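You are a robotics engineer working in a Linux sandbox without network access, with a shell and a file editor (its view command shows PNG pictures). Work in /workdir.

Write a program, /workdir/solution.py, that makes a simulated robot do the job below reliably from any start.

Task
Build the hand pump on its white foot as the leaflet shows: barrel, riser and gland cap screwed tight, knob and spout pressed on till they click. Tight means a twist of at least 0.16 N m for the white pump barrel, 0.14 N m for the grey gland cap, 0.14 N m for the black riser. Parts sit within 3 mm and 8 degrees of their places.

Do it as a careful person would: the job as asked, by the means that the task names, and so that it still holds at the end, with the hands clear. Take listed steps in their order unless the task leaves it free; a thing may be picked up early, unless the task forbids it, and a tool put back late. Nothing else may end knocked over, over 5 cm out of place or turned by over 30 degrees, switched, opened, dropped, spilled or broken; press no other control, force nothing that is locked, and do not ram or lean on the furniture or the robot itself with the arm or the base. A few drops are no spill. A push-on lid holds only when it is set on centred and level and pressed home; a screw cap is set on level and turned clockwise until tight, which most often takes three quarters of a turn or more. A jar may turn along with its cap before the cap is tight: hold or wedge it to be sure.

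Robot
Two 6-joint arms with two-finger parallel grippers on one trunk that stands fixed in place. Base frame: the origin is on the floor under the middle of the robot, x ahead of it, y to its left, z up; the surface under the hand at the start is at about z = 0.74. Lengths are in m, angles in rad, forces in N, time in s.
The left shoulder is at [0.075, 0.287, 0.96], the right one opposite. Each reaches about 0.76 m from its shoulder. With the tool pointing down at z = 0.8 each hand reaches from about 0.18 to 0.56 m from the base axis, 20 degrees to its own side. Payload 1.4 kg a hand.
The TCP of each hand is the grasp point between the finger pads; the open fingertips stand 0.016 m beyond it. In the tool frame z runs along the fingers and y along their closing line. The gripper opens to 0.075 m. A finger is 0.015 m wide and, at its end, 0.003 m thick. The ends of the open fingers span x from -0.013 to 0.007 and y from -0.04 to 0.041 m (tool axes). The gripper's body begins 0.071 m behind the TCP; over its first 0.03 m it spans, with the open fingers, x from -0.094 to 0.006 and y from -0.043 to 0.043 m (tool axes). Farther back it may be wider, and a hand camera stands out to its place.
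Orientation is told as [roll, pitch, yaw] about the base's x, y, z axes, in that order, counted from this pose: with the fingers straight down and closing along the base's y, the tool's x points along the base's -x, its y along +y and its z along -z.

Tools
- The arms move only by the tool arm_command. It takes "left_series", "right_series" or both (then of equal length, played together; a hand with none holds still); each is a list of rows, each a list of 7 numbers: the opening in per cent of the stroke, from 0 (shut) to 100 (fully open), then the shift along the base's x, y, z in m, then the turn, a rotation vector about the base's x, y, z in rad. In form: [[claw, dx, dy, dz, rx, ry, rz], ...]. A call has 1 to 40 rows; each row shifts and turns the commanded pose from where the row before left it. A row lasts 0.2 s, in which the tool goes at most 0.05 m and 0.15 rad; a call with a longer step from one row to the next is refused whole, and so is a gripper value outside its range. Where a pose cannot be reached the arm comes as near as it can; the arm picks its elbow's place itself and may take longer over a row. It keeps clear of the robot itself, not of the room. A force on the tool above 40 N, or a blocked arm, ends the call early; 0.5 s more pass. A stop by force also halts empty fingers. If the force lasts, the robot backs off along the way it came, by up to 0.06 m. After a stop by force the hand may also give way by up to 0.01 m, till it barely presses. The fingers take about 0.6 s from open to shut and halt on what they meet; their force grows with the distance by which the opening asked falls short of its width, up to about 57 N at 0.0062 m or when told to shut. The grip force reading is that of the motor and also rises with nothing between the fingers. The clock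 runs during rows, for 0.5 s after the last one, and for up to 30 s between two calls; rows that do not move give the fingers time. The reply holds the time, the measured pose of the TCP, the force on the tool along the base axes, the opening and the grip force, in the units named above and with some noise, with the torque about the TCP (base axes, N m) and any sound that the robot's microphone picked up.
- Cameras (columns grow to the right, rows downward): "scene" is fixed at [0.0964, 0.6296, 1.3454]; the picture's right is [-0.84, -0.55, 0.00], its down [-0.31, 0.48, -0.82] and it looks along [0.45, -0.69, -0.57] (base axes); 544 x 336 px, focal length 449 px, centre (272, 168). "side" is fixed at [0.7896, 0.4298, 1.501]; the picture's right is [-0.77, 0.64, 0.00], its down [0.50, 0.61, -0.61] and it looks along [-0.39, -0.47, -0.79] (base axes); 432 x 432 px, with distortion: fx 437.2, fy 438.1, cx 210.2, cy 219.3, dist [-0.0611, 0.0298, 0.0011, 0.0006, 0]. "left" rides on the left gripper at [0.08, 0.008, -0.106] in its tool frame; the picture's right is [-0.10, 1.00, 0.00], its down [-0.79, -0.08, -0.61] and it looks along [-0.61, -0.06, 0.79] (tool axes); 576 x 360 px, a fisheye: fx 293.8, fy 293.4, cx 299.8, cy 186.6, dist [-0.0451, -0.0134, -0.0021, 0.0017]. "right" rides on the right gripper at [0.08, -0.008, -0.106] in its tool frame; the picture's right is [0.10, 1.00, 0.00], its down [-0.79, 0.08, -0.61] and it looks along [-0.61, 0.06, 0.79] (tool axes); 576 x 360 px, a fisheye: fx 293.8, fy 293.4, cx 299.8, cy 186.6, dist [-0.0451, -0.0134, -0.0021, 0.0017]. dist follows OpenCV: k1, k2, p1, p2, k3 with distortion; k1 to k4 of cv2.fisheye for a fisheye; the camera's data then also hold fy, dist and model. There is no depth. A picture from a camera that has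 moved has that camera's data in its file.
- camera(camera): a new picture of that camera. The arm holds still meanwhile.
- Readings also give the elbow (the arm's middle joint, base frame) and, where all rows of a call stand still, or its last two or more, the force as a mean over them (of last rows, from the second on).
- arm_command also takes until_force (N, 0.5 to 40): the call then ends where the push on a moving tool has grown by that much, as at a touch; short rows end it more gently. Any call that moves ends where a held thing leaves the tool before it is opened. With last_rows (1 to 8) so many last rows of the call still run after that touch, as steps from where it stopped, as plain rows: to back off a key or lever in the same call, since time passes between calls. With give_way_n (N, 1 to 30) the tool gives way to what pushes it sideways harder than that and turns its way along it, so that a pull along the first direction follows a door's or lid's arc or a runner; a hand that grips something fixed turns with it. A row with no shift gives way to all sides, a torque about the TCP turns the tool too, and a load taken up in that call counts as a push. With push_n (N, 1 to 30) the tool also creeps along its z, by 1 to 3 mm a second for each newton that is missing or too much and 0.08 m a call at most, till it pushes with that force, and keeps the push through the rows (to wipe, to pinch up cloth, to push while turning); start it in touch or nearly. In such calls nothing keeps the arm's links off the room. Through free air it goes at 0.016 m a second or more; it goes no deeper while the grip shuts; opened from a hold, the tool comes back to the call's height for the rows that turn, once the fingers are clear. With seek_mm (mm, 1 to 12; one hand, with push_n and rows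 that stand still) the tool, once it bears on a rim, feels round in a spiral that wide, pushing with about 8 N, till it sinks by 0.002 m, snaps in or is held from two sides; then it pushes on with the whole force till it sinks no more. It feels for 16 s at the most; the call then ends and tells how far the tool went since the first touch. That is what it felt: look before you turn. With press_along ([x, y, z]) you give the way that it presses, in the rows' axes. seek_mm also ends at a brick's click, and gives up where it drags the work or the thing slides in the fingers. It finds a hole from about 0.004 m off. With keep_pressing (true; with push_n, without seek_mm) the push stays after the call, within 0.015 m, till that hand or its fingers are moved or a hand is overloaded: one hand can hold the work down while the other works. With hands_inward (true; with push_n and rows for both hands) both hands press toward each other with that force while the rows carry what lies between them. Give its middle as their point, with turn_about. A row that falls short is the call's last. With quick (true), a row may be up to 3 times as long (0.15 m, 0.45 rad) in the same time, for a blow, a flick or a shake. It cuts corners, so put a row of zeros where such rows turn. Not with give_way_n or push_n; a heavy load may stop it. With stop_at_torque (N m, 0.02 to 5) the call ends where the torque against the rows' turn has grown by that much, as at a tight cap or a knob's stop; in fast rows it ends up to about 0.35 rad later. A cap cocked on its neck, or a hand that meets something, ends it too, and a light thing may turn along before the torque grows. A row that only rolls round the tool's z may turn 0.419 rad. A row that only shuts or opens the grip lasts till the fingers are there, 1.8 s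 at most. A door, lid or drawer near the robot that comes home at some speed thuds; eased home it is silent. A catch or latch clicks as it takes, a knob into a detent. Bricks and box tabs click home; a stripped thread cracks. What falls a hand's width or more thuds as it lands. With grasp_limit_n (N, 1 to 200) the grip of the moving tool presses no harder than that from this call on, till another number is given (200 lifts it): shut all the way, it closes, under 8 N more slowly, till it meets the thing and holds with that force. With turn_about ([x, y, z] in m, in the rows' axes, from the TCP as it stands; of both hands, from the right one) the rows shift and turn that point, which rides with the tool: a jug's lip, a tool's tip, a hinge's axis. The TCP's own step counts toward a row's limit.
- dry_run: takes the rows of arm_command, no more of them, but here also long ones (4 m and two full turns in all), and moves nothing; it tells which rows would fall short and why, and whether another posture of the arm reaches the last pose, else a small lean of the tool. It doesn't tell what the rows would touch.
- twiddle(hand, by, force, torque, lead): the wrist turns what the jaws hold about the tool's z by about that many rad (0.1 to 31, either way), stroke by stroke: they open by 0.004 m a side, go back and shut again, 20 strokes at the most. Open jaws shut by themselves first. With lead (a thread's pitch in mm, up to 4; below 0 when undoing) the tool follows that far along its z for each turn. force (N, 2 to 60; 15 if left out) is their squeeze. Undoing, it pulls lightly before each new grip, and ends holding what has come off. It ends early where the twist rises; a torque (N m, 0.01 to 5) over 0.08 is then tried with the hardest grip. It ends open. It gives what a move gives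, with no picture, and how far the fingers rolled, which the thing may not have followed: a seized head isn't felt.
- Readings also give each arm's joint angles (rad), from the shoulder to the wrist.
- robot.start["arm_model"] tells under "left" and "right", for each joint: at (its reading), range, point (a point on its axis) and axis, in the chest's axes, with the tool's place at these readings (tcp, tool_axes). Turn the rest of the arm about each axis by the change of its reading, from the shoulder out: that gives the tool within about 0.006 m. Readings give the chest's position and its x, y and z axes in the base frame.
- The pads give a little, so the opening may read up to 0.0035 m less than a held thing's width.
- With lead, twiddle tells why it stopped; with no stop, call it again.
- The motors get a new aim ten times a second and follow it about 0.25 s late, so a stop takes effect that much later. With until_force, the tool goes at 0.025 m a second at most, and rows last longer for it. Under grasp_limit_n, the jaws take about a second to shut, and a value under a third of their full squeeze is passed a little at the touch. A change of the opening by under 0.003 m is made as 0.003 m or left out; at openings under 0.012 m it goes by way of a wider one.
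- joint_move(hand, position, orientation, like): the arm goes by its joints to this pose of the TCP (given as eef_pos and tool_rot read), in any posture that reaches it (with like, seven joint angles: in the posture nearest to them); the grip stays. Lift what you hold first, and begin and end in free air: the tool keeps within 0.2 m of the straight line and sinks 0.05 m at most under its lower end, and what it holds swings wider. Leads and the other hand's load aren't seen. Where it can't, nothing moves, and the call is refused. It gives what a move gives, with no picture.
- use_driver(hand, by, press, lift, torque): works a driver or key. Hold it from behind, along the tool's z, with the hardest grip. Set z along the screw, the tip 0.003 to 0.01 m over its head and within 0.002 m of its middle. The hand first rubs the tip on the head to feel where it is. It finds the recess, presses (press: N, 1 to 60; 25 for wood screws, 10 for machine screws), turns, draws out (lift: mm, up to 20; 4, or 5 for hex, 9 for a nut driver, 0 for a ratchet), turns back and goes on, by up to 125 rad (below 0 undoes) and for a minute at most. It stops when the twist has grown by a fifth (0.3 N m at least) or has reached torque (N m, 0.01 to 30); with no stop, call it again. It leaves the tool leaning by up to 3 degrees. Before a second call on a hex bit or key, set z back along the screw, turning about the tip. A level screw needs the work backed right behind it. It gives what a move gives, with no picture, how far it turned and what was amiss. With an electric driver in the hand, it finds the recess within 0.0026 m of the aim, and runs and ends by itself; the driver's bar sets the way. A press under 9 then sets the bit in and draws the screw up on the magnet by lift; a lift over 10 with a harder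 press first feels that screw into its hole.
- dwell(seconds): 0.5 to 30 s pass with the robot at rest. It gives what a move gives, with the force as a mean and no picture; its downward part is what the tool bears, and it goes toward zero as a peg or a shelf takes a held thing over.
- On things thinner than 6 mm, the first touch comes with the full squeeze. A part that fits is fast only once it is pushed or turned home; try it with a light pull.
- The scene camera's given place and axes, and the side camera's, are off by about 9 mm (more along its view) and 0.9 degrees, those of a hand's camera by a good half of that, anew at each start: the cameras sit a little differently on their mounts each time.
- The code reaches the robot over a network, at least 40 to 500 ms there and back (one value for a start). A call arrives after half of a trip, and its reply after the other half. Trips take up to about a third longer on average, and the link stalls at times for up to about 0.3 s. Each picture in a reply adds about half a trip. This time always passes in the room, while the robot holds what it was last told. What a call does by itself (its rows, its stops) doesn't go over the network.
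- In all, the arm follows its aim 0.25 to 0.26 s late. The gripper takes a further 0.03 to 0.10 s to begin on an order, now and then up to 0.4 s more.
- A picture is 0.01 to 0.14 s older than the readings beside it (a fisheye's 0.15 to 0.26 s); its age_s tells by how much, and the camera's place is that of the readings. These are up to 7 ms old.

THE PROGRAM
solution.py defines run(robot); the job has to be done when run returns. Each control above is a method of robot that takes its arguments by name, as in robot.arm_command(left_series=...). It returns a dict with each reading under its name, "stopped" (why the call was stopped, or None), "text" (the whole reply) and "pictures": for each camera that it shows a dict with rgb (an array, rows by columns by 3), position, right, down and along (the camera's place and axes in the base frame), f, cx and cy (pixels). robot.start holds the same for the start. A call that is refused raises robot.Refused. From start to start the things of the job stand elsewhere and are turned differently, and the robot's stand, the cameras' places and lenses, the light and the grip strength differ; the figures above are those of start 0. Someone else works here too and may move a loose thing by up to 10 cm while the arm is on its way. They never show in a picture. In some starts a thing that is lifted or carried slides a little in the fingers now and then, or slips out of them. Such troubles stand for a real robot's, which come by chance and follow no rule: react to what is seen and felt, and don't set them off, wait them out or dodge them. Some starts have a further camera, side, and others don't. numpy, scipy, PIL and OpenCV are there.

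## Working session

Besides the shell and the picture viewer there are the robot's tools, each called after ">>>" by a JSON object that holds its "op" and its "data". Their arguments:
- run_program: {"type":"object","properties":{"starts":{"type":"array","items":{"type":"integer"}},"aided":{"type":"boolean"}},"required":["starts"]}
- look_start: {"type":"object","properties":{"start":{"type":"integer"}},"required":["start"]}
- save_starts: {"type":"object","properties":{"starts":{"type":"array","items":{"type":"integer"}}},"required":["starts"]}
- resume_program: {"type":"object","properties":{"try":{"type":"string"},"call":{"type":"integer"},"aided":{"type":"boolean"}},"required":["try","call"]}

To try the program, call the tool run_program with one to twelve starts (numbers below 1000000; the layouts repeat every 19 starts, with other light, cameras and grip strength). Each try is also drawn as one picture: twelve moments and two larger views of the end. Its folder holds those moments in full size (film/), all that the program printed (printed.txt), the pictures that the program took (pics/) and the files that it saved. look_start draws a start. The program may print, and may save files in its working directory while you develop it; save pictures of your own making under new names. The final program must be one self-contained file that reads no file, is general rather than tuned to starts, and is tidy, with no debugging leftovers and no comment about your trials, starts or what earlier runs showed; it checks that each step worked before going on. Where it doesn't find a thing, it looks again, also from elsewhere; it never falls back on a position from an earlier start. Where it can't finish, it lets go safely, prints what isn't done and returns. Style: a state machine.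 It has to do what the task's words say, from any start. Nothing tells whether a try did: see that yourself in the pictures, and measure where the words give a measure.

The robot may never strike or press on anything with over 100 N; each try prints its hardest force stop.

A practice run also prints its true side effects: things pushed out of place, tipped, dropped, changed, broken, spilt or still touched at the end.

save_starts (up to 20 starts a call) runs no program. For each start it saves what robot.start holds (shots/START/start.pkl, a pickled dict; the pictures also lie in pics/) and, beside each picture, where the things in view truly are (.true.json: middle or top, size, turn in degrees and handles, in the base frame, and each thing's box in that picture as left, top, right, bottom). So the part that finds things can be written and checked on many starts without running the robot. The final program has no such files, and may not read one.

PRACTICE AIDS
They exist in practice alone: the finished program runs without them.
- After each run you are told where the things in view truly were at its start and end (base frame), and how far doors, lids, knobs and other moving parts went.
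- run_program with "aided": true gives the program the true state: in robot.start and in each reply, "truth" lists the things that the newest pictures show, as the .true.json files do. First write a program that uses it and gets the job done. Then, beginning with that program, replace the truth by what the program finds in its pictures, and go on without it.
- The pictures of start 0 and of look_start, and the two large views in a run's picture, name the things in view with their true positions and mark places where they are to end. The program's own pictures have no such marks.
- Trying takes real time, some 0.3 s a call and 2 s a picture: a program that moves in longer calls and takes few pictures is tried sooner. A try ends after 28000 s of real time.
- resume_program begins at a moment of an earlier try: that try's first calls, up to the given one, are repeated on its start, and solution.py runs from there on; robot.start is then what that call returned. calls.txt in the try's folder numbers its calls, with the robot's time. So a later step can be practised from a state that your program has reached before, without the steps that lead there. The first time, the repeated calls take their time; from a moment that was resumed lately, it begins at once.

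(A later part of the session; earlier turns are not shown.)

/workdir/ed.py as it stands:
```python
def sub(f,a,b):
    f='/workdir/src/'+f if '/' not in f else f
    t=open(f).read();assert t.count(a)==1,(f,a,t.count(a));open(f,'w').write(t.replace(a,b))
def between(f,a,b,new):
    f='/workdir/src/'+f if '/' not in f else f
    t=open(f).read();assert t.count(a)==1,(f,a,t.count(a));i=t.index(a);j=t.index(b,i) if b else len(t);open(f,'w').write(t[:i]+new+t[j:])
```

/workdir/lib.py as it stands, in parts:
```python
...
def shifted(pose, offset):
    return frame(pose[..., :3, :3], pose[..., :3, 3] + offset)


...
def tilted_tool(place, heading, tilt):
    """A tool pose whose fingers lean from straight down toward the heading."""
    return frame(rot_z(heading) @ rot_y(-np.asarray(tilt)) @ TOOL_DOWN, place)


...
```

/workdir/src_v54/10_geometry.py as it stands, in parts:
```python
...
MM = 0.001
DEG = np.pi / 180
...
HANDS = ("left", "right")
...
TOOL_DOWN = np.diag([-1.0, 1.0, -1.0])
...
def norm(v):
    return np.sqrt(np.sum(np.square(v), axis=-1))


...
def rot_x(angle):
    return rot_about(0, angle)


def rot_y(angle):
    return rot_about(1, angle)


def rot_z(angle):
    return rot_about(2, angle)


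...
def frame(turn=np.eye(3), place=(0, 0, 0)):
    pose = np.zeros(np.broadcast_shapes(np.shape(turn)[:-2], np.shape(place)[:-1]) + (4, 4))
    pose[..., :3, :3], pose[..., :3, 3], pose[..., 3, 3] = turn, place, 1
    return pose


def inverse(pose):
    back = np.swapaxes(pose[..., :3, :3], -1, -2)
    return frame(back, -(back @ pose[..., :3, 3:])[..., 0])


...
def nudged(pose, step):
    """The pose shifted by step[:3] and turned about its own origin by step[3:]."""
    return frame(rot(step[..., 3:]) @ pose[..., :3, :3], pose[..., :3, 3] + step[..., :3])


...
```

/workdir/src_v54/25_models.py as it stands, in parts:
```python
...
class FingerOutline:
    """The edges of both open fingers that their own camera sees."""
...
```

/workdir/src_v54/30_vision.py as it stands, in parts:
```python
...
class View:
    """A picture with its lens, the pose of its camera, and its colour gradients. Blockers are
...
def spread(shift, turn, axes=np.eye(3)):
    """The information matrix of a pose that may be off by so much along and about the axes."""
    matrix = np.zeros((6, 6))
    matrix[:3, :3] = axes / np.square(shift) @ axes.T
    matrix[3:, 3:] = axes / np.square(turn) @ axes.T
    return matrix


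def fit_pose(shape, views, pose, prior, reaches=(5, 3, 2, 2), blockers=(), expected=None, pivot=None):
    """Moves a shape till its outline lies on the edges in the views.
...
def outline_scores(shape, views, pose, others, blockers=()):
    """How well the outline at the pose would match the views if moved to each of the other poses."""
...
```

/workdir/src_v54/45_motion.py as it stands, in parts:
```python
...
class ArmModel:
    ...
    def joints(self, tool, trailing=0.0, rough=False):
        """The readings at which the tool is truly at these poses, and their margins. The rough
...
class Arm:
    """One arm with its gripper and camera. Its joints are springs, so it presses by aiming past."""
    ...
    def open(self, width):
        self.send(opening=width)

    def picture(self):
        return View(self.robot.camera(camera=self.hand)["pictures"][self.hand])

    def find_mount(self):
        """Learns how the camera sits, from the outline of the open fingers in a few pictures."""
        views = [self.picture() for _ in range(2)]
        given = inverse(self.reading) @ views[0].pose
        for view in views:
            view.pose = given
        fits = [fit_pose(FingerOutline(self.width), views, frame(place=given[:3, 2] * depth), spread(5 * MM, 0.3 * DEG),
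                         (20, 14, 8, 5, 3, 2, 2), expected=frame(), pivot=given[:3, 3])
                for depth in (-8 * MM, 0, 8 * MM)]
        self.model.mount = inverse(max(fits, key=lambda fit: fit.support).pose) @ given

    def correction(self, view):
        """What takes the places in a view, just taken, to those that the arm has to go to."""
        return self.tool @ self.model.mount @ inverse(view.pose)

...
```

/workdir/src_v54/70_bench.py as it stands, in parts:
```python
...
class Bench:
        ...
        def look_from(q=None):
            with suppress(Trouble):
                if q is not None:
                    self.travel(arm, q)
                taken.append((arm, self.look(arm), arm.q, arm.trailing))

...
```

```bash
cd /workdir && cat src/30_vision.py
```

```text
# ---------------------------------------------------------------------------- pictures

def sample(image, pixels, method=cv2.INTER_LINEAR):
    return cv2.remap(image, pixels[..., 0].astype(np.float32), pixels[..., 1].astype(np.float32),
                     method, borderMode=cv2.BORDER_REPLICATE)


class View:
    """A picture with its lens, the pose of its camera, and its colour gradients. Blockers are
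    bodies that were in the way only at that moment."""

    def __init__(self, picture):
        self.rgb = np.asarray(picture["rgb"], np.uint8)
        self.focal = np.array([picture["f"], picture.get("fy", picture["f"])])
        self.centre = np.array([picture["cx"], picture["cy"]])
        self.fisheye = picture.get("model") == "fisheye"
        self.lens = list(picture.get("dist", [0] * 5))
        u, _, v = np.linalg.svd(np.array([picture[k] for k in ("right", "down", "along")]).T)
        self.pose = frame(u @ v, picture["position"])
        image = self.rgb.astype(np.float32)
        image *= 110 / max(np.percentile(image[:150].mean(axis=2), 60), 30)
        grey = image.mean(axis=2, keepdims=True)
        image = cv2.GaussianBlur(grey + 1.5 * (image - grey), (0, 0), 0.6)
        self.slope_x = cv2.Sobel(image, -1, 1, 0, scale=1 / 8)
        self.slope_y = cv2.Sobel(image, -1, 0, 1, scale=1 / 8)
        rows, cols = np.indices(image.shape[:2])
        self.usable = np.pad(np.ones(np.subtract(rows.shape, 6), bool), 3)
        if self.fisheye:
            self.usable &= np.hypot(cols - self.centre[0], rows - self.centre[1]) < 0.97 * self.focal[0]
        self.doubt = np.diag(np.repeat([MM, 0.25 * DEG], 3) ** 2)
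        self.blockers, self.classes, self.sighted = [], {}, False
        self.strokes = None

    @property
    def eye(self):
        return self.pose[:3, 3]

    def doubt_at(self, point):
        """The covariance that the doubt about the camera's pose gives to a thing at this point."""
        lever = np.eye(6)
        lever[:3, 3:] = np.cross(point - self.eye, np.eye(3))
        return lever @ self.doubt @ lever.T

    def project(self, points):
        local = (points - self.eye) @ self.pose[:3, :3]
        off_axis = np.hypot(local[..., 0], local[..., 1]) + 1e-12
        k = self.lens
        if self.fisheye:
            angle = np.minimum(np.arctan2(off_axis, local[..., 2]), 1.4)
            a2 = angle * angle
            radius = angle * (1 + a2 * (k[0] + a2 * (k[1] + a2 * (k[2] + a2 * k[3]))))
        else:
            radius = np.minimum(off_axis / np.maximum(local[..., 2], 1e-6), 1.2)
            radius = radius * (1 + radius ** 2 * (k[0] + radius ** 2 * k[1]))
        return local[..., :2] * (radius / off_axis)[..., None] * self.focal + self.centre

    def index(self, pixels):
        """The row and column at which to look up these pixels."""
        height, width = self.usable.shape
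        return (np.clip(pixels[..., 1] + 0.5, 0, height - 1).astype(int),
                np.clip(pixels[..., 0] + 0.5, 0, width - 1).astype(int))

    def shows(self, points, blockers=()):
        """Which points lie in the picture with none of the blockers in front."""
        shown = self.usable[self.index(self.project(points))]
        for body in [*blockers, *self.blockers]:
            if shown.any():
                shown[shown] = ~body.hides(points[shown], self.eye, 0.5 * MM)
        return shown

    def silhouette(self, bodies, grow):
        """The pixels that the bodies cover, and those up to so many pixels away."""
        mask = np.zeros(self.usable.shape, np.uint8)
        for body in bodies:
            for lump in body.shape.lumps:
                placed = apply(body.pose, lump)
                placed = placed[unit(placed - self.eye) @ self.pose[:3, 2] > 0.2]
                if len(placed):
                    cv2.fillConvexPoly(mask, cv2.convexHull(np.rint(self.project(placed)).astype(np.int32)), 1)
        return cv2.dilate(mask, np.ones((2 * grow + 1,) * 2, np.uint8)) > 0

    def outline(self, body, blockers=(), pixels_apart=3.0):
        """The edges of a body that show in this picture, in the body's frame."""
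        eye = apply(inverse(body.pose), self.eye)
        points, tangents = body.shape.edges(eye, pixels_apart * norm(eye - body.shape.middle) / self.focal[0])
        placed = apply(body.pose, points)
        shown = self.shows(placed, blockers)
        shown[shown] = ~body.hides(placed[shown], self.eye, -0.3 * MM)
        return points[shown], tangents[shown]

    def normals(self, points, tangents):
        pixels = self.project(points)
        along = unit(1e4 * (self.project(points + 1e-4 * tangents) - pixels))
        return pixels, along[..., ::-1] * [1, -1]

    def find_edges(self, pixels, normals, reach):
        """Along each normal: the offsets at which the picture has an edge, and how clear each is."""
        offsets = np.arange(-reach - 0.5, reach + 0.6, 0.5)
        grid = pixels[:, None] + offsets[:, None] * normals[:, None]
        gx, gy = (sample(slope, grid, cv2.INTER_CUBIC) for slope in (self.slope_x, self.slope_y))
        nx, ny = normals[:, None, None, 0], normals[:, None, None, 1]
        across, along = norm(gx * nx + gy * ny), norm(gx * ny - gy * nx)
        a, b, c = across[:, :-2], across[:, 1:-1], across[:, 2:]
        peak = (b > a) & (b >= c)
        offsets = offsets[1:-1] + 0.25 * peak * (a - c) / np.minimum(a - 2 * b + c, -1e-6)
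        clear = (peak * np.maximum(b - 1.5 * along[:, 1:-1], 0)) ** 2
        return offsets, clear / (clear + 36) * (0.3 + 0.7 * b / (across.max(axis=1, keepdims=True) + 1e-6))

    def edge_strength(self, pixels, normals):
        """A quick, blurred measure of whether the picture has such edges, for wide searches."""
        if self.strokes is None:
            layers = []
            for nx, ny, _ in circle(8, 0, np.pi):
                clear = np.maximum(norm(self.slope_x * nx + self.slope_y * ny)
                                   - 1.5 * norm(self.slope_x * ny - self.slope_y * nx), 0)
                layers.append(cv2.GaussianBlur((clear / (clear + 8)).astype(np.float32), (0, 0), 1.3))
            self.strokes = np.array(layers, np.float16) * self.usable
        layer = np.floor(np.arctan2(normals[..., 1], normals[..., 0]) / np.pi * 8).astype(int) % 8
        return self.strokes[(layer, *self.index(pixels))].astype(np.float32)


@dataclass
class Fit:
    """A fitted pose. Support is the share of the outline that the pictures bear out, count the
    length of that outline in samples, and information the weight that they give to each nudge."""
    pose: np.ndarray
    support: float = 0.0
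    count: int = 0
    information: np.ndarray = None


def spread(shift, turn, axes=np.eye(3)):
    """The information matrix of a pose that may be off by so much along and about the axes."""
    matrix = np.zeros((6, 6))
    matrix[:3, :3] = axes / np.square(shift) @ axes.T
    matrix[3:, 3:] = axes / np.square(turn) @ axes.T
    return matrix


def fit_pose(shape, views, pose, prior, reaches=(5, 3, 2, 2), blockers=(), expected=None, pivot=None):
    """Moves a shape till its outline lies on the edges in the views.

    The prior tells how firmly it is held to the expected pose, for turns about the pivot; the
    reaches tell how many pixels to search in each round."""
    expected = pose if expected is None else expected
    lever = frame(place=shape.middle if pivot is None else apply(inverse(expected), pivot))
    result = Fit(pose)
    for reach in reaches:
        found = []
        for view in views:
            points, tangents = view.outline(Body(shape, pose), blockers)
            if len(points):
                pixels, normals = view.normals(apply(pose, points), tangents @ pose[:3, :3].T)
                found.append((view, points, pixels, normals, *view.find_edges(pixels, normals, reach)))
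        if sum(len(item[1]) for item in found) < 8:
            return Fit(pose)
        for _ in range(3):
            rows, misses, weights = [], [], []
            for view, points, pixels, normals, offsets, clarity in found:
                placed = apply(pose, points)
                seen = view.project(placed + 1e-5 * np.eye(4, 3)[:, None])
                slope = 1e5 * np.sum((seen[:3] - seen[3]) * normals, axis=2).T
                miss = offsets - np.sum((seen[3] - pixels) * normals, axis=1)[:, None]
                belief = clarity * np.exp(-0.5 * (2.5 * miss / reach) ** 2)
                total = belief.sum(axis=1)
                rows.append(np.hstack([slope, np.cross(placed - (pose @ lever)[:3, 3], slope)]))
                misses.append(np.sum(belief * miss, axis=1) / (total + 1e-9))
                weights.append(total / (total + 0.15))
            rows, misses, weights = (np.concatenate(x) for x in (rows, misses, weights))
            weighted = rows.T * weights / (reach / 2) ** 2
            step = np.linalg.solve(weighted @ rows + prior,
                                   weighted @ misses - prior @ difference(pose @ lever, expected @ lever))
            pose = nudged(pose @ lever, step) @ inverse(lever)
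        counts = np.array([len(item[1]) for item in found])
        say = np.repeat(np.minimum(1, 80 / counts), counts)  # no view outvotes another by being nearer
        result = Fit(pose, np.average(weights, weights=say), len(weights), weighted @ rows)
    return result


def outline_scores(shape, views, pose, others, blockers=()):
    """How well the outline at the pose would match the views if moved to each of the other poses."""
    total, count = np.zeros(len(others)), 0
    for view in views:
        points, tangents = view.outline(Body(shape, pose), blockers, pixels_apart=4.0)
        if len(points):
            _, normals = view.normals(apply(pose, points), tangents @ pose[:3, :3].T)
            total += view.edge_strength(view.project(apply(others, points)), normals).sum(axis=1)
            count += len(points)
    return total / max(count, 1)
```

```bash
cd /workdir && grep -n "find_mount" -B25 -A25 src/[5-8]*.py | cut -c1-160; grep -n "class FingerOutline" -A40 src/*.py | cut -c1-160; cat dev/util.py; ls runs | tail -30; ls runs/058_start228/pics | head -20
```

```text
src/70_bench.py-247-        for part in (STRAINER, INLET_VALVE, OUTLET_VALVE, KNOB, BARREL, PLUNGER, CAP, RISER, SPOUT):
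src/70_bench.py-248-            for sighting in search_part(part, self.surveyed, self.ground, self.bodies())[:1]:
src/70_bench.py-249-                self.loose[part] = sighting
src/70_bench.py-250-                if sighting.merit < self.SURE:
src/70_bench.py-251-                    self.lose(part)
src/70_bench.py-252-        self.charted = self.bodies()
src/70_bench.py-253-        self.ground.update(self.surveyed, self.charted)
src/70_bench.py-254-        for view in self.surveyed:
src/70_bench.py-255-            view.slope_x = view.slope_y = view.strokes = None
src/70_bench.py-256-
src/70_bench.py-257-    def survey_with(self, arm, lookouts):
src/70_bench.py-258-        """Has one arm look for the foot from high up, then at the foot from where that teaches most,
src/70_bench.py-259-        then at its half of the table. Returns the views with the arm's state at each."""
src/70_bench.py-260-        side, taken = SIDE[arm.hand], []
src/70_bench.py-261-
src/70_bench.py-262-        def look_from(q=None):
src/70_bench.py-263-            with suppress(Trouble):
src/70_bench.py-264-                if q is not None:
src/70_bench.py-265-                    self.travel(arm, q)
src/70_bench.py-266-                taken.append((arm, self.look(arm), arm.q, arm.trailing))
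src/70_bench.py-267-
src/70_bench.py-268-        self.turn_to(arm.hand)
src/70_bench.py-269-        for x, y, heading, tilt in lookouts:
src/70_bench.py-270-            arm.run([arm.model.joints(tilted_tool((x, y * side, 0.935), heading * side * DEG, tilt * DEG))[0]])
src/70_bench.py-271-            if not taken:
src/70_bench.py:272:                arm.find_mount()
src/70_bench.py-273-            look_from()
src/70_bench.py-274-        if not arm.model.sights:
src/70_bench.py-275-            arm.run([arm.parking()])
src/70_bench.py-276-            return []
src/70_bench.py-277-        q, _ = self.viewpoints(arm, apply(self.foot, FOOT.middle), (0.2, 0.34))
src/70_bench.py-278-        slopes = arm.model.camera(q, 0 * q)[1] if len(q) else None
src/70_bench.py-279-        for _ in range(min(6, len(q))):
src/70_bench.py-280-            doubts = slopes @ arm.model.doubt @ slopes.transpose(0, 2, 1) + 3 * ArmModel.SCATTER
src/70_bench.py-281-            best = np.linalg.slogdet(doubts)[1].argmax()
src/70_bench.py-282-            slopes[best] = 0
src/70_bench.py-283-            look_from(q[best])
src/70_bench.py-284-        for x, y in ((0.14, 0.04), (0.12, 0.25), (-0.08, 0.25), (-0.13, 0.06)):
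src/70_bench.py-285-            target = apply(self.foot, np.array([x, y * side, 0]))
src/70_bench.py-286-            q, eyes = self.viewpoints(arm, target, (0.24, 0.34))
src/70_bench.py-287-            if len(q):
src/70_bench.py-288-                look_from(q[unit(eyes - target)[:, 2].argmax()])
src/70_bench.py-289-        return taken
src/70_bench.py-290-
src/70_bench.py-291-    def search_near(self, part, views, spot):
src/70_bench.py-292-        """Sightings of a loose part near a spot. One that was in hand may have fallen onto the foot."""
src/70_bench.py-293-        bodies = self.bodies()
src/70_bench.py-294-        found = search_part(part, views, self.ground, bodies, spot)
src/70_bench.py-295-        if part in self.handled and bodies[0].distance(spot) < 70 * MM and not (found and found[0].merit > 0.6):
src/70_bench.py-296-            for level in FOOT.levels:
src/70_bench.py-297-                found += search_part(part, views, self.ground, bodies, spot, level)
src/25_models.py:96:class FingerOutline:
src/25_models.py-97-    """The edges of both open fingers that their own camera sees."""
src/25_models.py-98-    middle, bound = np.zeros(3), 0.0
src/25_models.py-99-
src/25_models.py-100-    def __init__(self, width):
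src/25_models.py-101-        pieces = []
src/25_models.py-102-        for a, b, first, last in ((TIP_BACK, HEEL, 0.04, 0.6), (TIP_OUTER, KNEE, 0.08, 0.9), (KNEE, ROOT, 0.08, 0.9),
src/25_models.py-103-                                  (TIP_FRONT, TIP_BACK, 0.25, 0.85), (TIP_FRONT, TIP_OUTER, 0, 1)):
src/25_models.py-104-            a, b = np.array(a) * MM, np.array(b) * MM
src/25_models.py-105-            points, tangents = line_edge(a + first * (b - a), a + last * (b - a), 2.2 * MM)
src/25_models.py-106-            pieces += [(apply(pose, points), tangents @ pose[:3, :3]) for pose in finger_poses(width)]
src/25_models.py-107-        self.points, self.tangents = join_edges(pieces)
src/25_models.py-108-
src/25_models.py-109-    def distance(self, points):
src/25_models.py-110-        return np.ones(points.shape[:-1])
src/25_models.py-111-
src/25_models.py-112-    def edges(self, eye, spacing):
src/25_models.py-113-        return self.points, self.tangents
src/25_models.py-114-
src/25_models.py-115-
src/25_models.py-116-FOOT = Foot()
src/25_models.py-117-SKIN, SKIN_OPENS, SKIN_GIRTH = gripper_skin()
src/25_models.py-118-LINK_GIRTH = 42 * MM
import sys;sys.path.insert(0,'/workdir')
from lib import *
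import pickle,time,glob,os
OTHER={'left':'right','right':'left'}
np.set_printoptions(precision=4,suppress=True,linewidth=170)
def pack(v,a=None,**k):
    d=dict(rgb=v.rgb,usable=v.usable,pose=v.pose,focal=v.focal,centre=v.centre,lens=v.lens,**k)
    if a: d.update(hand=a.hand,q=a.q,tr=a.trailing,mount=a.model.mount,width=a.width,tool=a.tool)
    return d
def unpack(d):
    v=View(dict(rgb=d['rgb'],f=d['focal'][0],fy=d['focal'][1],cx=d['centre'][0],cy=d['centre'][1],model='fisheye',dist=d['lens'],right=[1,0,0],down=[0,1,0],along=[0,0,1],position=[0,0,0]))
    v.pose=d['pose'];v.usable=d['usable'];v.d=d;return v
def draw(v,bodies,s=2,at=None,R=70,blockers=(),pts=()):
    im=cv2.resize((255*(v.rgb[...,::-1]/255.)**.75).astype(np.uint8),None,fx=s,fy=s,interpolation=cv2.INTER_CUBIC)
    L=[apply(b.pose,v.outline(b,blockers)[0]) for b in bodies]+list(pts)
    for P,c in zip(L,[(0,0,255),(0,255,255),(255,0,255),(0,255,0),(255,255,0)]*9):
        for u in (v.project(P)+.5)*s-.5: cv2.circle(im,(int(u[0]*16),int(u[1]*16)),13,c,-1,cv2.LINE_AA,4)
    if at is not None:
        u=np.rint(v.project(np.array(at))*s).astype(int);r=int(R*s);u=np.clip(u,0,[im.shape[1],im.shape[0]]);im=cv2.copyMakeBorder(im,r,r,r,r,0)[u[1]:u[1]+2*r,u[0]:u[0]+2*r]
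    return im[::-1,::-1].copy()
def sheet(ims,cols,f='/workdir/v/a.png'):
    H=max(i.shape[0] for i in ims);W=max(i.shape[1] for i in ims)
    ims=[cv2.copyMakeBorder(i,0,H-i.shape[0],0,W-i.shape[1],0) for i in ims]
    while len(ims)%cols: ims.append(ims[0]*0)
    cv2.imwrite(f,np.vstack([np.hstack(ims[i:i+cols]) for i in range(0,len(ims),cols)]))
class FakeArm:
    def __init__(s,h): s.hand=h;s.model=ArmModel(h)
    def load(s,d):
        s.q=d['q'];s.trailing=d['tr'];s.model.mount=d['mount'];v=unpack(d);v.pose=s.model.tool(s.q,s.trailing)@s.model.mount;return v
def plot(series,w=430,h=280,title=''):
    im=np.full((h,w,3),255,np.uint8);S=[np.asarray(s,float) for s in series];S=[s if s.ndim==2 else np.c_[np.arange(len(s)),s] for s in S]
    al=np.vstack(S);lo,hi=al.min(0),al.max(0)+1e-9;f=lambda p:np.rint(np.c_[35+(p[:,0]-lo[0])/(hi[0]-lo[0])*(w-40),h-15-(p[:,1]-lo[1])/(hi[1]-lo[1])*(h-25)]).astype(np.int32)
    for ax in (0,1):
        st=10**np.floor(np.log10((hi-lo)[ax]/2));st*=2 if (hi-lo)[ax]/st>10 else 1
        for t in np.arange(np.ceil(lo[ax]/st)*st,hi[ax],st):
            p=np.array([lo,hi]);p[:,ax]=t;u=f(p);cv2.line(im,tuple(u[0]),tuple(u[1]),(220,220,220));cv2.putText(im,'%g'%round(t,6),(0,u[0,1]+4) if ax else (u[0,0]-8,h-2),0,.35,(0,0,0))
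    for s,c in zip(S,[(200,0,0),(0,0,220),(0,150,0),(150,0,150),(0,140,200),(0,0,0)]*3):
        u=f(s);cv2.polylines(im,[u],False,c,1,cv2.LINE_AA)
        for p in u:cv2.circle(im,tuple(p),1,c,-1)
    cv2.putText(im,title,(40,12),0,.4,(0,0,0));return im
052_start206
052_start207
052_start217
052_start218
053_start208
053_start211
053_start213
053_start215
053_start223
053_start226
054_start209
054_start212
054_start214
054_start216
054_start219
054_start220
055_start221
055_start222
055_start224
055_start225
055_start227
055_start230
056_start230
057_start230
058_start228
058_start229
058_start231
058_start232
058_start236
058_start249
000_left.json
000_left.png
000_right.json
000_right.png
000_scene.json
000_scene.png
000_side.json
000_side.png
005_left.json
005_left.png
006_left.json
006_left.png
007_left.json
007_left.png
010_left.json
010_left.png
012_left.json
012_left.png
015_left.json
015_left.png
```

```bash
cd /workdir && cat runs/058_start228/pics/044_right.json; echo; head -c 900 runs/058_start228/calls.txt; ls shots | head -40 | tr '\n' ' '; sed -n 225,247p src/70_bench.py; grep -n "def look(" -A28 src/70_bench.py; grep -n "reading" src/4*.py | head -20; ls runs | wc -l
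```

```text
{"position": [0.3246, -0.2865, 1.0128], "right": [-0.0906, 0.9957, -0.0219], "down": [0.5692, 0.0698, 0.8193], "along": [0.8173, 0.0617, -0.573], "f": 293.8, "cx": 299.8, "cy": 186.6, "fy": 293.4, "dist": [-0.0451, -0.0134, -0.0021, 0.0017], "model": "fisheye", "age_s": 0.196}
1 3.0 s arm_command
2 5.7 s arm_command
3 8.1 s arm_command
4 8.2 s camera
5 8.3 s camera
6 8.5 s camera
7 12.1 s arm_command
8 12.2 s camera
9 15.0 s arm_command
10 15.1 s camera
11 20.6 s arm_command
12 20.6 s camera
13 25.6 s arm_command
14 25.7 s camera
15 31.6 s arm_command
16 31.6 s camera
17 39.9 s arm_command
18 39.9 s camera
19 47.2 s arm_command
20 47.3 s camera
21 53.0 s arm_command
22 53.0 s camera
23 58.3 s arm_command
24 58.4 s camera
25 62.1 s arm_command
26 62.2 s camera
27 66.7 s arm_command
28 66.7 s camera
29 69.8 s arm_command
30 69.9 s camera
31 74.1 s arm_command
32 76.5 s arm_command
33 76.6 s camera
34 76.7 s camera
35 76.9 s camera
36 80.0 s arm_command
37 80.1 s camera
38 82.9 s arm_command
39 82.9 s camera
40 88.2 s arm_command
41 88.2 s camera
42 90.4 s arm_command
43 90.5 s camera
44 97.9 s arm_command
45 98.0 s camera
46 101.0 s arm_command
47 101.0 s camera0 1 10 11 12 13 14 15 16 17 18 2 3 4 5 6 7 8 9                    for cost, arm, q, eye in sorted(options, key=lambda option: option[0])[:25]]
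        for _, arm, q in sorted(options, key=lambda option: option[0])[:4]:
            with suppress(Trouble):
                self.travel(arm if holder else self.turn_to(arm.hand), q)
                return [self.look(arm)]
        return []

    def survey(self):
        """Finds the foot, calibrates both arms on it, and maps the table with the parts on it."""
        for arm in self.arms.values():
            self.park(arm)
        taken = []
        for lookouts, arm in product(self.LOOKOUTS, self.arms.values()):
            if not arm.model.sights:
                taken += self.survey_with(arm, lookouts)
        if not all(arm.model.sights for arm in self.arms.values()):
            raise Trouble("the white foot wasn't found")
        for arm, view, q, trailing in taken:
            if not view.sighted:
                view.pose, view.doubt = arm.model.expect(q, trailing)
            self.take_in(arm, view)
            self.surveyed.append(view)
        for part in (STRAINER, INLET_VALVE, OUTLET_VALVE, KNOB, BARREL, PLUNGER, CAP, RISER, SPOUT):
167:    def look(self, arm):
168-        """Takes a picture, and learns from it what there is to learn about the arm and the table."""
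169-        view = arm.view()
170-        view.blockers = arm.other.bodies()[-len(GRIPPER_BODY):]
171-        if self.hold:
172-            view.blockers.append(self.hold.body())
173-        if self.foot is None:
174-            pose = search_foot(view)
175-            if pose is None:
176-                return view
177-            self.foot = frame(rot_z(np.arctan2(pose[1, 0], pose[0, 0])), (*pose[:2, 3], TABLE_Z))
178-            self.ground = Ground(self.foot)
179-        view.sighted = sight_foot(arm, view, self.foot, self.bodies()[1:])
180-        if view.sighted and not self.built:
181-            self.palettes[arm.hand].learn(view, self.foot, self.bodies()[1:])
182-        if self.ground.field is not None:
183-            self.take_in(arm, view)
184-        return view
185-
186-    def take_in(self, arm, view):
187-        self.palettes[arm.hand].sort(view)
188-        if np.trace(view.doubt[:3, :3]) < (5 * MM) ** 2:
189-            self.ground.carve(view)
190-
191-    def viewpoints(self, arm, target, distances, count=2500):
192-        """Safe poses of an arm, as joint angles and eyes, from which its camera sees the target."""
193-        def draw(low, high):
194-            return self.random.uniform(low, high, count)
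195-
src/45_motion.py:4:    """Where the tool truly is for given readings, learned from sights of the foot.
src/45_motion.py:31:        """The readings at which the tool is truly at these poses, and their margins. The rough
src/45_motion.py:49:        """The camera's pose at these readings and its covariance."""
src/45_motion.py:118:        self.aim, self.command = self.q, self.reading
src/45_motion.py:123:        self.reading = frame(rot_z(yaw) @ rot_y(pitch) @ rot_x(roll) @ TOOL_DOWN, reply[f"{self.hand}_eef_pos"])
src/45_motion.py:124:        self.q = solve_joints(self.hand, self.reading)[0]
src/45_motion.py:188:        self.aim, self.command = self.q, self.reading
src/45_motion.py:270:        given = inverse(self.reading) @ views[0].pose
180
```

```bash
cd /workdir && grep -n "LOOKOUTS" -A3 src/70_bench.py | head -12 && cat > dev/m2.py <<'E'
from util import *
import json
from scipy.spatial.transform import Rotation as Ro
def given(h):
    out=[]
    for n in (0,1,2):
        s=pickle.load(open('/workdir/shots/%d/start.pkl'%n,'rb'))
        roll,pitch,yaw=s[h+'_tool_rot']
        out.append(inverse(frame(rot_z(yaw)@rot_y(pitch)@rot_x(roll)@TOOL_DOWN,s[h+'_eef_pos']))@View(s['pictures'][h]).pose)
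    return out[0]
G={h:given(h) for h in HANDS}
def load(f,h):
    d=json.load(open(f[:-3]+'json'));d['rgb']=cv2.imread(f)[...,::-1];v=View(d);v.pose=G[h];return v
def old(views,g,w):
    fits=[fit_pose(FingerOutline(w),views,frame(place=g[:3,2]*depth),spread(5*MM,0.3*DEG),(20,14,8,5,3,2,2),expected=frame(),pivot=g[:3,3]) for depth in (-8*MM,0,8*MM)]
    return max(fits,key=lambda f:f.support)
def new(views,g,w):
    outline=FingerOutline(w)
    across,along=np.arange(-10,10.1,1.0)*MM,np.arange(-20,20.1,2.0)*MM
    shifts=np.array(list(product(across,across,along)))@g[:3,:3].T
    poses=nudged(frame(),np.hstack([shifts,0*shifts]))
    scores=outline_scores(outline,views,frame(),poses)
    fits=[fit_pose(outline,views,poses[i],spread(5*MM,0.3*DEG),(5,3,2,2),expected=frame(),pivot=g[:3,3]) for i in np.argsort(-scores)[:3]]
    return max(fits,key=lambda f:f.support)
if __name__=='__main__':
  for run in sorted(glob.glob('/workdir/runs/'+sys.argv[1])):
    for h in HANDS:
        fs=sorted(glob.glob(run+'/pics/*_%s.png'%h))
        if len(fs)<8: continue
        V=[load(f,h) for f in fs[1:6]];g=G[h]
        t=time.time();a=old(V[:2],g,.0749);t1=time.time();b=new(V[2:5],g,.0749);t2=time.time()
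        o=lambda f:(g[:3,:3].T@((inverse(f.pose)@g)[:3,3]-g[:3,3])*1e3).round(1)
        print(run.split('/')[-1],h[0],o(a),'%.2f'%a.support,o(b),'%.2f'%b.support,'d %.1f'%norm(o(a)-o(b)),'t %.1f %.1f'%(t1-t,t2-t1),flush=True)
E
cd dev && timeout 500 python m2.py '05[3-8]_*'
```

```text
54:    LOOKOUTS = ([(0.42, 0.28, 0, 15), (0.42, 0.08, -15, 20), (0.44, 0.14, -45, 25)],
55-                [(0.44, 0.3, 20, 25), (0.33, 0.12, -15, 10), (0.4, 0.0, -35, 25)])
56-    SWEEP = [(x, y, 0) for x in (-0.11, 0.12) for y in (0, 0.16, -0.16, 0.32, -0.32)]
57-
--
237:        for lookouts, arm in product(self.LOOKOUTS, self.arms.values()):
238-            if not arm.model.sights:
239-                taken += self.survey_with(arm, lookouts)
240-        if not all(arm.model.sights for arm in self.arms.values()):
053_start208 l [ 2.8 -3.8  0.5] 0.86 [ 2.7 -3.7  0.5] 0.84 d 0.1 t 0.1 0.8
053_start208 r [-1.9  1.2 -9.6] 0.80 [-1.5  1.2 -9.7] 0.82 d 0.4 t 0.1 0.7
053_start211 l [-3.   3.3  5.4] 0.86 [-3.1  3.3  5.4] 0.86 d 0.1 t 0.1 0.7
053_start211 r [-0.5 -3.1  7.3] 0.85 [-0.3 -3.   7.3] 0.85 d 0.2 t 0.1 0.7
053_start213 l [ 0.4 -7.4  3.7] 0.86 [ 0.4 -7.3  3.6] 0.84 d 0.1 t 0.1 0.7
053_start213 r [ 4.7 -1.9  6.9] 0.81 [ 4.7 -1.9  6.8] 0.83 d 0.1 t 0.1 0.7
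053_start215 l [-3.2 -1.  -0.3] 0.86 [-3.3 -1.  -0.3] 0.85 d 0.1 t 0.1 0.7
053_start215 r [ 1.8 -4.8 -2.2] 0.81 [ 1.9 -4.9 -2.1] 0.83 d 0.2 t 0.1 0.7
053_start223 l [ 2.  -1.6  8.8] 0.85 [ 2.  -1.6  8.8] 0.83 d 0.0 t 0.1 0.7
053_start223 r [ 0.4 -5.4 -1.2] 0.83 [ 0.3 -5.3 -1.3] 0.84 d 0.2 t 0.1 0.8
053_start226 l [2.1 0.6 3.9] 0.86 [1.9 0.6 3.8] 0.85 d 0.2 t 0.1 0.6
053_start226 r [ 4.6 -2.5  4.4] 0.85 [ 4.5 -2.6  4.4] 0.83 d 0.1 t 0.1 0.7
054_start209 l [-2.5  1.7 -9.2] 0.86 [-2.7  1.7 -9.3] 0.85 d 0.2 t 0.1 0.7
054_start209 r [-3.6 -4.2 16.3] 0.82 [-3.4 -4.2 16.2] 0.81 d 0.2 t 0.1 0.7
054_start212 l [ 0.6  4.  -2.3] 0.85 [ 0.6  4.  -2.3] 0.84 d 0.0 t 0.1 0.7
054_start212 r [-2.8 -6.7  6.1] 0.83 [-2.6 -6.5  6.1] 0.84 d 0.3 t 0.1 0.7
054_start214 l [-6.2 -3.6 -0.1] 0.85 [-6.2 -3.5 -0.1] 0.85 d 0.1 t 0.1 0.6
054_start214 r [-5.6 -3.4 -3.3] 0.84 [-5.6 -3.3 -3.3] 0.84 d 0.1 t 0.1 0.8
054_start216 l [ 1.7  4.9 -0.4] 0.86 [ 1.6  5.  -0.4] 0.85 d 0.1 t 0.1 0.7
054_start216 r [-0.6  1.8  0.1] 0.84 [-0.6  1.7  0. ] 0.84 d 0.1 t 0.1 0.7
054_start219 l [-2.  -8.2 -1.8] 0.84 [-2.4 -8.1 -1.8] 0.85 d 0.4 t 0.1 0.7
054_start219 r [-1.   3.6  6.7] 0.86 [-1.   3.6  6.6] 0.86 d 0.1 t 0.1 0.6
054_start220 l [-5.6 -2.8  2.6] 0.86 [-5.6 -2.7  2.5] 0.84 d 0.1 t 0.1 0.8
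054_start220 r [-4.8 -1.3 -2.5] 0.82 [-4.6 -1.3 -2.5] 0.85 d 0.2 t 0.1 0.7
055_start221 l [ 0.9 -2.5 11.8] 0.86 [ 0.7 -2.4 11.7] 0.85 d 0.2 t 0.1 0.7
055_start221 r [ 0.9 -2.   4.9] 0.77 [ 0.8 -2.1  5. ] 0.82 d 0.2 t 0.1 0.7
055_start222 l [-0.8  0.3 -1.7] 0.84 [-0.9  0.6 -1.7] 0.84 d 0.3 t 0.1 0.7
055_start222 r [-5.  -1.5 10.1] 0.86 [-5.  -1.5 10.1] 0.85 d 0.0 t 0.1 0.8
055_start224 l [-6.4  1.  -7.3] 0.85 [-6.2  1.  -7.3] 0.82 d 0.2 t 0.1 0.7
055_start224 r [-3.   2.6 -2.5] 0.81 [-2.9  2.6 -2.5] 0.83 d 0.1 t 0.1 0.7
055_start225 l [-1.5 -4.1 -1.4] 0.86 [-1.3 -4.  -1.4] 0.84 d 0.2 t 0.1 0.7
055_start225 r [-2.7 -2.3  4.1] 0.83 [-2.5 -2.3  4.1] 0.82 d 0.2 t 0.1 0.7
055_start227 l [ 2.  -3.7 -4.9] 0.85 [ 2.  -3.5 -4.9] 0.83 d 0.2 t 0.1 0.7
055_start227 r [-4.6  2.4 -2.3] 0.81 [-4.2  2.5 -2.4] 0.83 d 0.4 t 0.1 0.7
055_start230 l [-5.9 -3.7  7.7] 0.86 [-6.  -3.8  7.8] 0.85 d 0.2 t 0.1 0.8
055_start230 r [-1.7 -1.8  4.9] 0.86 [-1.5 -1.7  4.9] 0.85 d 0.2 t 0.1 0.7
056_start230 l [-5.9 -3.7  7.7] 0.86 [-5.9 -3.8  7.8] 0.85 d 0.1 t 0.1 0.7
056_start230 r [-1.8 -1.8  4.8] 0.86 [-1.5 -1.7  4.9] 0.86 d 0.3 t 0.1 0.7
057_start230 l [-5.6 -3.3  7.4] 0.48 [-6.1 -2.5 -9.1] 0.34 d 16.5 t 0.1 0.6
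058_start228 l [-2.3  1.1  9.7] 0.86 [-2.5  1.1  9.6] 0.83 d 0.2 t 0.1 0.6
058_start228 r [ 5.5  0.7 13.5] 0.84 [ 5.5  0.7 13.4] 0.84 d 0.1 t 0.1 0.7
058_start229 l [-0.1 -7.5  5.5] 0.86 [-0.1 -7.5  5.4] 0.82 d 0.1 t 0.1 0.7
058_start229 r [-0.6 -2.7 -2.5] 0.75 [-0.7 -2.8 -2.5] 0.81 d 0.1 t 0.1 0.7
058_start231 l [-0.6 -3.8  4.1] 0.86 [-0.9 -3.8  4. ] 0.84 d 0.3 t 0.1 0.7
058_start231 r [  2.8  -2.5 -11.2] 0.82 [  2.9  -2.2 -11.2] 0.82 d 0.3 t 0.1 0.7
058_start232 l [-7.1 -2.8  6.6] 0.86 [-7.  -2.7  6.6] 0.85 d 0.1 t 0.1 0.7
058_start232 r [ 3.4 -3.3  3.6] 0.80 [ 3.3 -3.3  3.6] 0.83 d 0.1 t 0.1 0.7
058_start236 l [-6.9 -1.6 12.1] 0.86 [-7.2 -1.6 12.3] 0.85 d 0.4 t 0.1 0.7
058_start236 r [ 1.1 -0.5  5.1] 0.83 [ 1.2 -0.5  5.1] 0.84 d 0.1 t 0.1 0.6
058_start249 l [-4.9  0.7 -0.5] 0.86 [-5.   0.8 -0.5] 0.86 d 0.1 t 0.1 0.7
058_start249 r [-1.  -0.9  0.8] 0.86 [-0.8 -0.9  0.8] 0.86 d 0.2 t 0.1 0.6
```

```bash
cd /workdir && ls runs/058_start228/ runs/058_start228/pics | grep -i "right.json\|txt\|pkl" | head -14; for f in $(ls runs/058_start228/pics/*_right.json | head -5); do echo $f; cut -c1-160 $f; echo; done; head -30 runs/058_start228/log.txt | cut -c1-250; sed -n 108,196p src/45_motion.py
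```

```text
calls.txt
lags.pkl
log.pkl
log.txt
printed.txt
000_right.json
044_right.json
045_right.json
046_right.json
049_right.json
051_right.json
054_right.json
056_right.json
059_right.json
runs/058_start228/pics/000_right.json
{"position": [0.2196, -0.1593, 1.0756], "right": [-0.1069, 0.9941, 0.018], "down": [0.7891, 0.0738, 0.6098], "along": [0.6049, 0.0794, -0.7923], "f": 293.8, "cx

runs/058_start228/pics/044_right.json
{"position": [0.3246, -0.2865, 1.0128], "right": [-0.0906, 0.9957, -0.0219], "down": [0.5692, 0.0698, 0.8193], "along": [0.8173, 0.0617, -0.573], "f": 293.8, "c

runs/058_start228/pics/045_right.json
{"position": [0.3246, -0.2865, 1.0127], "right": [-0.0905, 0.9957, -0.0219], "down": [0.5692, 0.0698, 0.8193], "along": [0.8172, 0.0617, -0.573], "f": 293.8, "c

runs/058_start228/pics/046_right.json
{"position": [0.3246, -0.2865, 1.0127], "right": [-0.0906, 0.9957, -0.0219], "down": [0.5693, 0.0698, 0.8193], "along": [0.8172, 0.0617, -0.573], "f": 293.8, "c

runs/058_start228/pics/049_right.json
{"position": [0.3273, -0.1381, 1.0296], "right": [-0.4172, 0.908, -0.0407], "down": [0.4464, 0.2437, 0.861], "along": [0.7918, 0.341, -0.5069], "f": 293.8, "cx"

[0] SURVEY None 
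[57] foot [0.46 0.03] valve 0.68 knob 0.67 plunger 0.68 cap 0.58
[57] CK 0
[96]   hunt green strainer False False
[96] TROUBLE it wasn't found 
[96] RECOVER strainer 
[102]   hunt green strainer 0.77 [372.22   8.36 750.87]
[102] APPROACH strainer  |l t10 z14 ->seat
[106]   straight [-3.   3.4 -2. ]
[107]   straight [ 2.4 -1.9  0.7]
[110]   grip 38 28.4 34.9
[112]   hold 0.7 [-0.  -0.2  0.8  0.1  0.2 -0. ] foot [True] 
[112] SET_IN strainer  |l t7 z11 ->seat
[117]   hold 0.534 [-0.1  0.1  0.3 -0.   1.3 -1.9] foot [True, False] 
[117]   lowest 4.5
[119]   settle [ 0.  -0.7 -0.4] [ 0.  -0.7 47.8] [ 0.3 -0. ]
[120]   in [ 0.3 -0.6 39.1] [0.1 0.2]
[124]   straight [ 1.  -0.5 -2.5]
[124] VERIFY strainer 
[125]   built 0.82 87 [-0.3 -0.  31.2] [-0.1  0.4] yaw 11
[127]   built 0.76 170 [ 0.   0.2 29.9] [-0.   0.2] yaw 15
[127] CK 1
[127] APPROACH valve  |r t50 z17 ->seat
[130] TROUBLE it is no longer there 
[130] RECOVER valve 
[169]   hunt red inlet valve 0.44 [603.8  -31.53 751.24]
[169] APPROACH valve  |r t50 z19 ->seat
[172] TROUBLE it is no longer there 
[172] RECOVER valve 
[179]   hunt red inlet valve 0.84 [611.19 -18.12 751.37]
    """One arm with its gripper and camera. Its joints are springs, so it presses by aiming past."""
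    STROKE = 0.075
    RUN_UP = np.array([0.009, 0.014, 0.016, 0.02, 0.02, 0.02])
    GRAIN = np.repeat([0.1 * MM, 0.01 * DEG], 3)  # the robot rounds its rows to this

    def __init__(self, robot, hand):
        self.robot, self.hand, self.model, self.lag = robot, hand, ArmModel(hand), Lag(hand)
        self.other, self.ways = None, np.ones(6)
        self.opening, self.clicked = self.STROKE, False
        self.read(robot.start)
        self.aim, self.command = self.q, self.reading

    def read(self, reply):
        self.reply = reply
        roll, pitch, yaw = reply[f"{self.hand}_tool_rot"]
        self.reading = frame(rot_z(yaw) @ rot_y(pitch) @ rot_x(roll) @ TOOL_DOWN, reply[f"{self.hand}_eef_pos"])
        self.q = solve_joints(self.hand, self.reading)[0]
        self.width = reply[f"{self.hand}_gripper_width"]
        self.clicked |= any(sound in reply["text"].partition("heard")[2] for sound in ("snap", "click"))

    @property
    def trailing(self):
        return np.tanh((self.q - self.aim) / 0.003)

    @property
    def tool(self):
        return self.model.tool(self.q, self.trailing)

    def bodies(self):
        return gripper_bodies(self.tool, self.width)

    def parking(self):
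        """The joint angles at which the arm waits, high up and off to its side."""
        return self.model.joints(tilted_tool((0.32, 0.37 * SIDE[self.hand], 1.03), 0, 12 * DEG))[0]

    def detours(self, q):
        """These joint angles, and others near them with the hand swung up, raised or drawn back."""
        tool, swing = self.model.tool(q), np.outer([0.1, 0.22, 0.35, 0.5, 0.7], [0, -1, 0, 0.7, 0, 0])
        moved, margins = self.model.joints(shifted(tool, np.array([0.06 * UP, 0.14 * UP, -0.06 * tool[:3, 2]])))
        return [q, *np.clip(q + swing, JOINT_LOW + 0.05, JOINT_HIGH - 0.05), *moved[margins > 0.05]]

    def links(self, q):
        """Points along the wrist and the forearm."""
        points = arm_chain(self.hand, q)[1]
        shares = np.array([[0, 0, 1], [0, 1, 0], [0.25, 0.75, 0], [0.5, 0.5, 0], [0.75, 0.25, 0], [1, 0, 0]])
        return apply(twist(self.model.values[:6]), shares @ points[..., 2:5, :])

    def send(self, aims=(), opening=None, hold=2, **options):
        """Plays one row to each of the aims, or more where they lie far apart, then rows that
        stand still. Returns whether all of them ran."""
        if opening is not None:
            self.opening = min(opening, self.STROKE)
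        path = [self.aim]
        for aim in aims:
            count = int(abs(aim - path[-1]).max() / 0.14) + 1
            while True:
                piece = np.linspace(path[-1], aim, count + 1)
                poses = arm_chain(self.hand, piece)[0]
                steps = difference(poses[1:], poses[:-1])
                if norm(steps[:, :3]).max() < 0.04 and norm(steps[:, 3:]).max() < 0.13:
                    break
                count += 1
            path += list(piece[1:])
        rows = []
        for pose in arm_chain(self.hand, np.array(path[1:] + path[-1:] * hold))[0]:
            step = np.rint(difference(pose, self.command) / self.GRAIN) * self.GRAIN
            self.command = nudged(self.command, step)
            rows.append([100 * self.opening / self.STROKE, *step.tolist()])
        for first in range(0, len(rows), 40):
            self.read(self.robot.arm_command(**{f"{self.hand}_series": rows[first:first + 40]}, **options))
            if self.reply["stopped"] or "out of reach" in self.reply["text"]:
                for arm in (self, self.other) if self.reply["stopped"] else (self,):
                    arm.anchor(self.reply)
                return False
        self.aim = path[-1]
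        return True

    def anchor(self, reply):
        """Makes the pose that the arm has the commanded one, which a stop of either arm leaves in doubt."""
        self.read(reply)
        self.aim, self.command = self.q, self.reading
        place, turn, like = (list(reply[f"{self.hand}_{name}"]) for name in ("eef_pos", "tool_rot", "joint angles"))
        with suppress(self.robot.Refused):
            self.read(self.robot.joint_move(hand=self.hand, position=place, orientation=turn, like=like))

    def follow(self, path, wrench=None, free=True, **options):
        """Takes the joints along a path, aiming ahead by their lag and by what it takes to bear on
        the work with a wrench: a force and a torque about the TCP. A joint turns round only for a
        move that counts. Moves through free air teach the lag."""
```

>>> {"op": "save_starts", "data": {"starts": [228]}}

```text
shots/228: start.pkl, pics/000_scene.true.json, pics/000_right.true.json, pics/000_left.true.json, pics/000_side.true.json
```

```bash
cd /workdir/dev && cat > m3.py <<'E'
from m2 import *
for n in (0,1,2,228):
  for h in HANDS:
    s=pickle.load(open('/workdir/shots/%d/start.pkl'%n,'rb'))
    roll,pitch,yaw=s[h+'_tool_rot']
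    g=inverse(frame(rot_z(yaw)@rot_y(pitch)@rot_x(roll)@TOOL_DOWN,s[h+'_eef_pos']))@View(s['pictures'][h]).pose
    print(n,h,g[:3,3]*1e3,g[:3,2],s[h+'_gripper_width'])
h='right'
foot,REC,built=pickle.load(open('/workdir/runs/058_start228/log.pkl','rb'))
d=[d for d in REC if d['hand']==h][0];print(d['mount'],d['width'])
fs=sorted(glob.glob('/workdir/runs/058_start228/pics/*_right.png'))
for w in (.0745,.0747,.0749,.075):
  for k in range(3):
    V=[load(f,h) for f in fs[1:3]]
    g2=nudged(g,np.random.randn(6)*[1e-4,1e-4,1e-4,4e-4,4e-4,4e-4])
    for v in V: v.pose=g2
    a=old(V,g2,w);print(w,(inverse(a.pose)@g2)[:3,3]*1e3,a.support)
E
timeout 100 python m3.py
```

```text
0 left [  79.7215    8.5806 -106.3911] [-0.6102 -0.0581  0.7901] 0.0749
0 right [  78.8701   -6.855  -105.4171] [-0.6099  0.0613  0.7901] 0.0749
1 left [  79.823     7.1554 -106.5658] [-0.6108 -0.0598  0.7895] 0.075
1 right [  80.5401   -8.4002 -105.5043] [-0.611   0.0596  0.7893] 0.075
2 left [  80.0056    7.5077 -106.5269] [-0.608  -0.0601  0.7916] 0.075
2 right [  80.8429   -7.8182 -105.422 ] [-0.6083  0.0608  0.7914] 0.075
228 left [  78.8425    7.1139 -106.5948] [-0.6098 -0.0591  0.7904] 0.0751
228 right [  79.2371   -9.0321 -105.1631] [-0.6096  0.0607  0.7904] 0.0751
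[[ 0.1059 -0.7776 -0.6197  0.0917]
 [ 0.9944  0.0872  0.0605 -0.0106]
 [ 0.007  -0.6226  0.7825 -0.1311]
 [ 0.      0.      0.      1.    ]] 0.0751
0.0745 [  90.9804  -10.5589 -129.9514] 0.5388182000542092
0.0745 [  90.9918  -10.5363 -129.8907] 0.5381151807088307
0.0745 [  90.9693  -10.5467 -129.9937] 0.5414450347067035
0.0747 [  91.2981  -10.632  -130.2397] 0.5455921861043318
0.0747 [  91.1876  -10.4993 -130.3731] 0.54505750517221
0.0747 [  91.2578  -10.503  -130.3125] 0.554013193157561
0.0749 [  91.4445  -10.5687 -130.7637] 0.5552587705455281
0.0749 [  91.4615  -10.5917 -130.7373] 0.5564679544995192
0.0749 [  91.559   -10.5551 -130.6645] 0.5567733562202186
0.075 [  91.6597  -10.5187 -130.889 ] 0.5528121656455057
0.075 [  91.5863  -10.5539 -130.9619] 0.5472087473434412
0.075 [  91.5706  -10.5752 -130.9664] 0.5475836662507562
```

```bash
cd /workdir && cat > e.py <<'E'
from ed import *
between('src/45_motion.py','    def find_mount(self):','    def correction(self, view):','''    def find_mount(self, postures):
        """Learns how the camera sits, from the outline of the open fingers against several backgrounds."""
        views = []
        for q in postures:
            self.run([q])
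            views.append(self.picture())
        given = inverse(self.reading) @ views[-1].pose
        for view in views:
            view.pose = given
        fingers, across = FingerOutline(self.width), np.arange(-13, 14) * MM
        poses = shifted(frame(), np.array(list(product(across, across, 2 * across))) @ given[:3, :3].T)
        fits = [fit_pose(fingers, views, poses[index], spread(5 * MM, 0.3 * DEG), expected=frame(), pivot=given[:3, 3])
                for index in np.argsort(-outline_scores(fingers, views, frame(), poses))[:5]]
        self.model.mount = inverse(max(fits, key=lambda fit: fit.support).pose) @ given

''')
sub('src/70_bench.py','''        for x, y, heading, tilt in lookouts:
            arm.run([arm.model.joints(tilted_tool((x, y * side, 0.935), heading * side * DEG, tilt * DEG))[0]])
            if not taken:
                arm.find_mount()
            look_from()
''','''        postures = [arm.model.joints(tilted_tool((x, y * side, 0.935), heading * side * DEG, tilt * DEG))[0]
                    for x, y, heading, tilt in lookouts]
        arm.find_mount(postures[::-1])
        for posture in postures:
            arm.run([posture])
            look_from()
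''')
E
cat ed.py; python e.py && python build.py && grep -n "def find_mount" -A20 lib.py; grep -n "def shifted" -A8 lib.py; grep -n "find_mount" dev/*.py | head
```

```text
def sub(f,a,b):
    f='/workdir/src/'+f if '/' not in f else f
    t=open(f).read();assert t.count(a)==1,(f,a,t.count(a));open(f,'w').write(t.replace(a,b))
def between(f,a,b,new):
    f='/workdir/src/'+f if '/' not in f else f
    t=open(f).read();assert t.count(a)==1,(f,a,t.count(a));i=t.index(a);j=t.index(b,i) if b else len(t);open(f,'w').write(t[:i]+new+t[j:])
1087:    def find_mount(self, postures):
1088-        """Learns how the camera sits, from the outline of the open fingers against several backgrounds."""
1089-        views = []
1090-        for q in postures:
1091-            self.run([q])
1092-            views.append(self.picture())
1093-        given = inverse(self.reading) @ views[-1].pose
1094-        for view in views:
1095-            view.pose = given
1096-        fingers, across = FingerOutline(self.width), np.arange(-13, 14) * MM
1097-        poses = shifted(frame(), np.array(list(product(across, across, 2 * across))) @ given[:3, :3].T)
1098-        fits = [fit_pose(fingers, views, poses[index], spread(5 * MM, 0.3 * DEG), expected=frame(), pivot=given[:3, 3])
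1099-                for index in np.argsort(-outline_scores(fingers, views, frame(), poses))[:5]]
1100-        self.model.mount = inverse(max(fits, key=lambda fit: fit.support).pose) @ given
1101-
1102-    def correction(self, view):
1103-        """What takes the places in a view, just taken, to those that the arm has to go to."""
1104-        return self.tool @ self.model.mount @ inverse(view.pose)
1105-
1106-    def view(self):
1107-        """A picture placed by the arm's model, with the gripper masked out."""
104:def shifted(pose, offset):
105-    return frame(pose[..., :3, :3], pose[..., :3, 3] + offset)
106-
107-
108-def twist(step):
109-    return frame(rot(step[..., 3:]), step[..., :3])
110-
111-
112-def nudged(pose, step):
```

```bash
cd /workdir/dev && cat > m4.py <<'E'
from m2 import *
rng=np.random.default_rng(0)
class Fake:
    def __init__(s,V,g): s.V=list(V);s.reading=frame();s.width=.075;s.model=type('M',(),{})()
    def run(s,p): pass
    def picture(s): return s.V.pop()
worst=0
for run in sorted(glob.glob('/workdir/runs/'+sys.argv[1])):
    if not os.path.exists(run+'/pics/000_left.png') or '057_' in run: continue
    for h in HANDS:
        fs=sorted(glob.glob(run+'/pics/*_%s.png'%h))
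        if len(fs)<12: continue
        V=[load(f,h) for f in fs[1:6]]
        g=nudged(G[h],rng.normal(size=6)*[7e-4,7e-4,7e-4,1e-3,1e-3,1e-3])
        for v in V: v.pose=g
        a=old(V[:2],g,.075);f=Fake(V[2:5],g);t=time.time();Arm.find_mount(f,[0,0,0]);t=time.time()-t
        ma=inverse(a.pose)@g;d=norm(ma[:3,3]-f.model.mount[:3,3])*1e3
        worst=max(worst,d)
        if d>.6: print(run.split('/')[-1],h,'old support %.2f'%a.support,ma[:3,3]*1e3,f.model.mount[:3,3]*1e3,'d %.1f t %.1f'%(d,t),flush=True)
print('done',worst,t)
E
timeout 280 python m4.py '05[0-8]_*' & cd /workdir/dev; timeout 280 python m4.py '04[5-9]_*'; wait
```

```text
done 0.4887937918025097 1.0718538761138916
done 0.39750420858854746 1.0850319862365723
```

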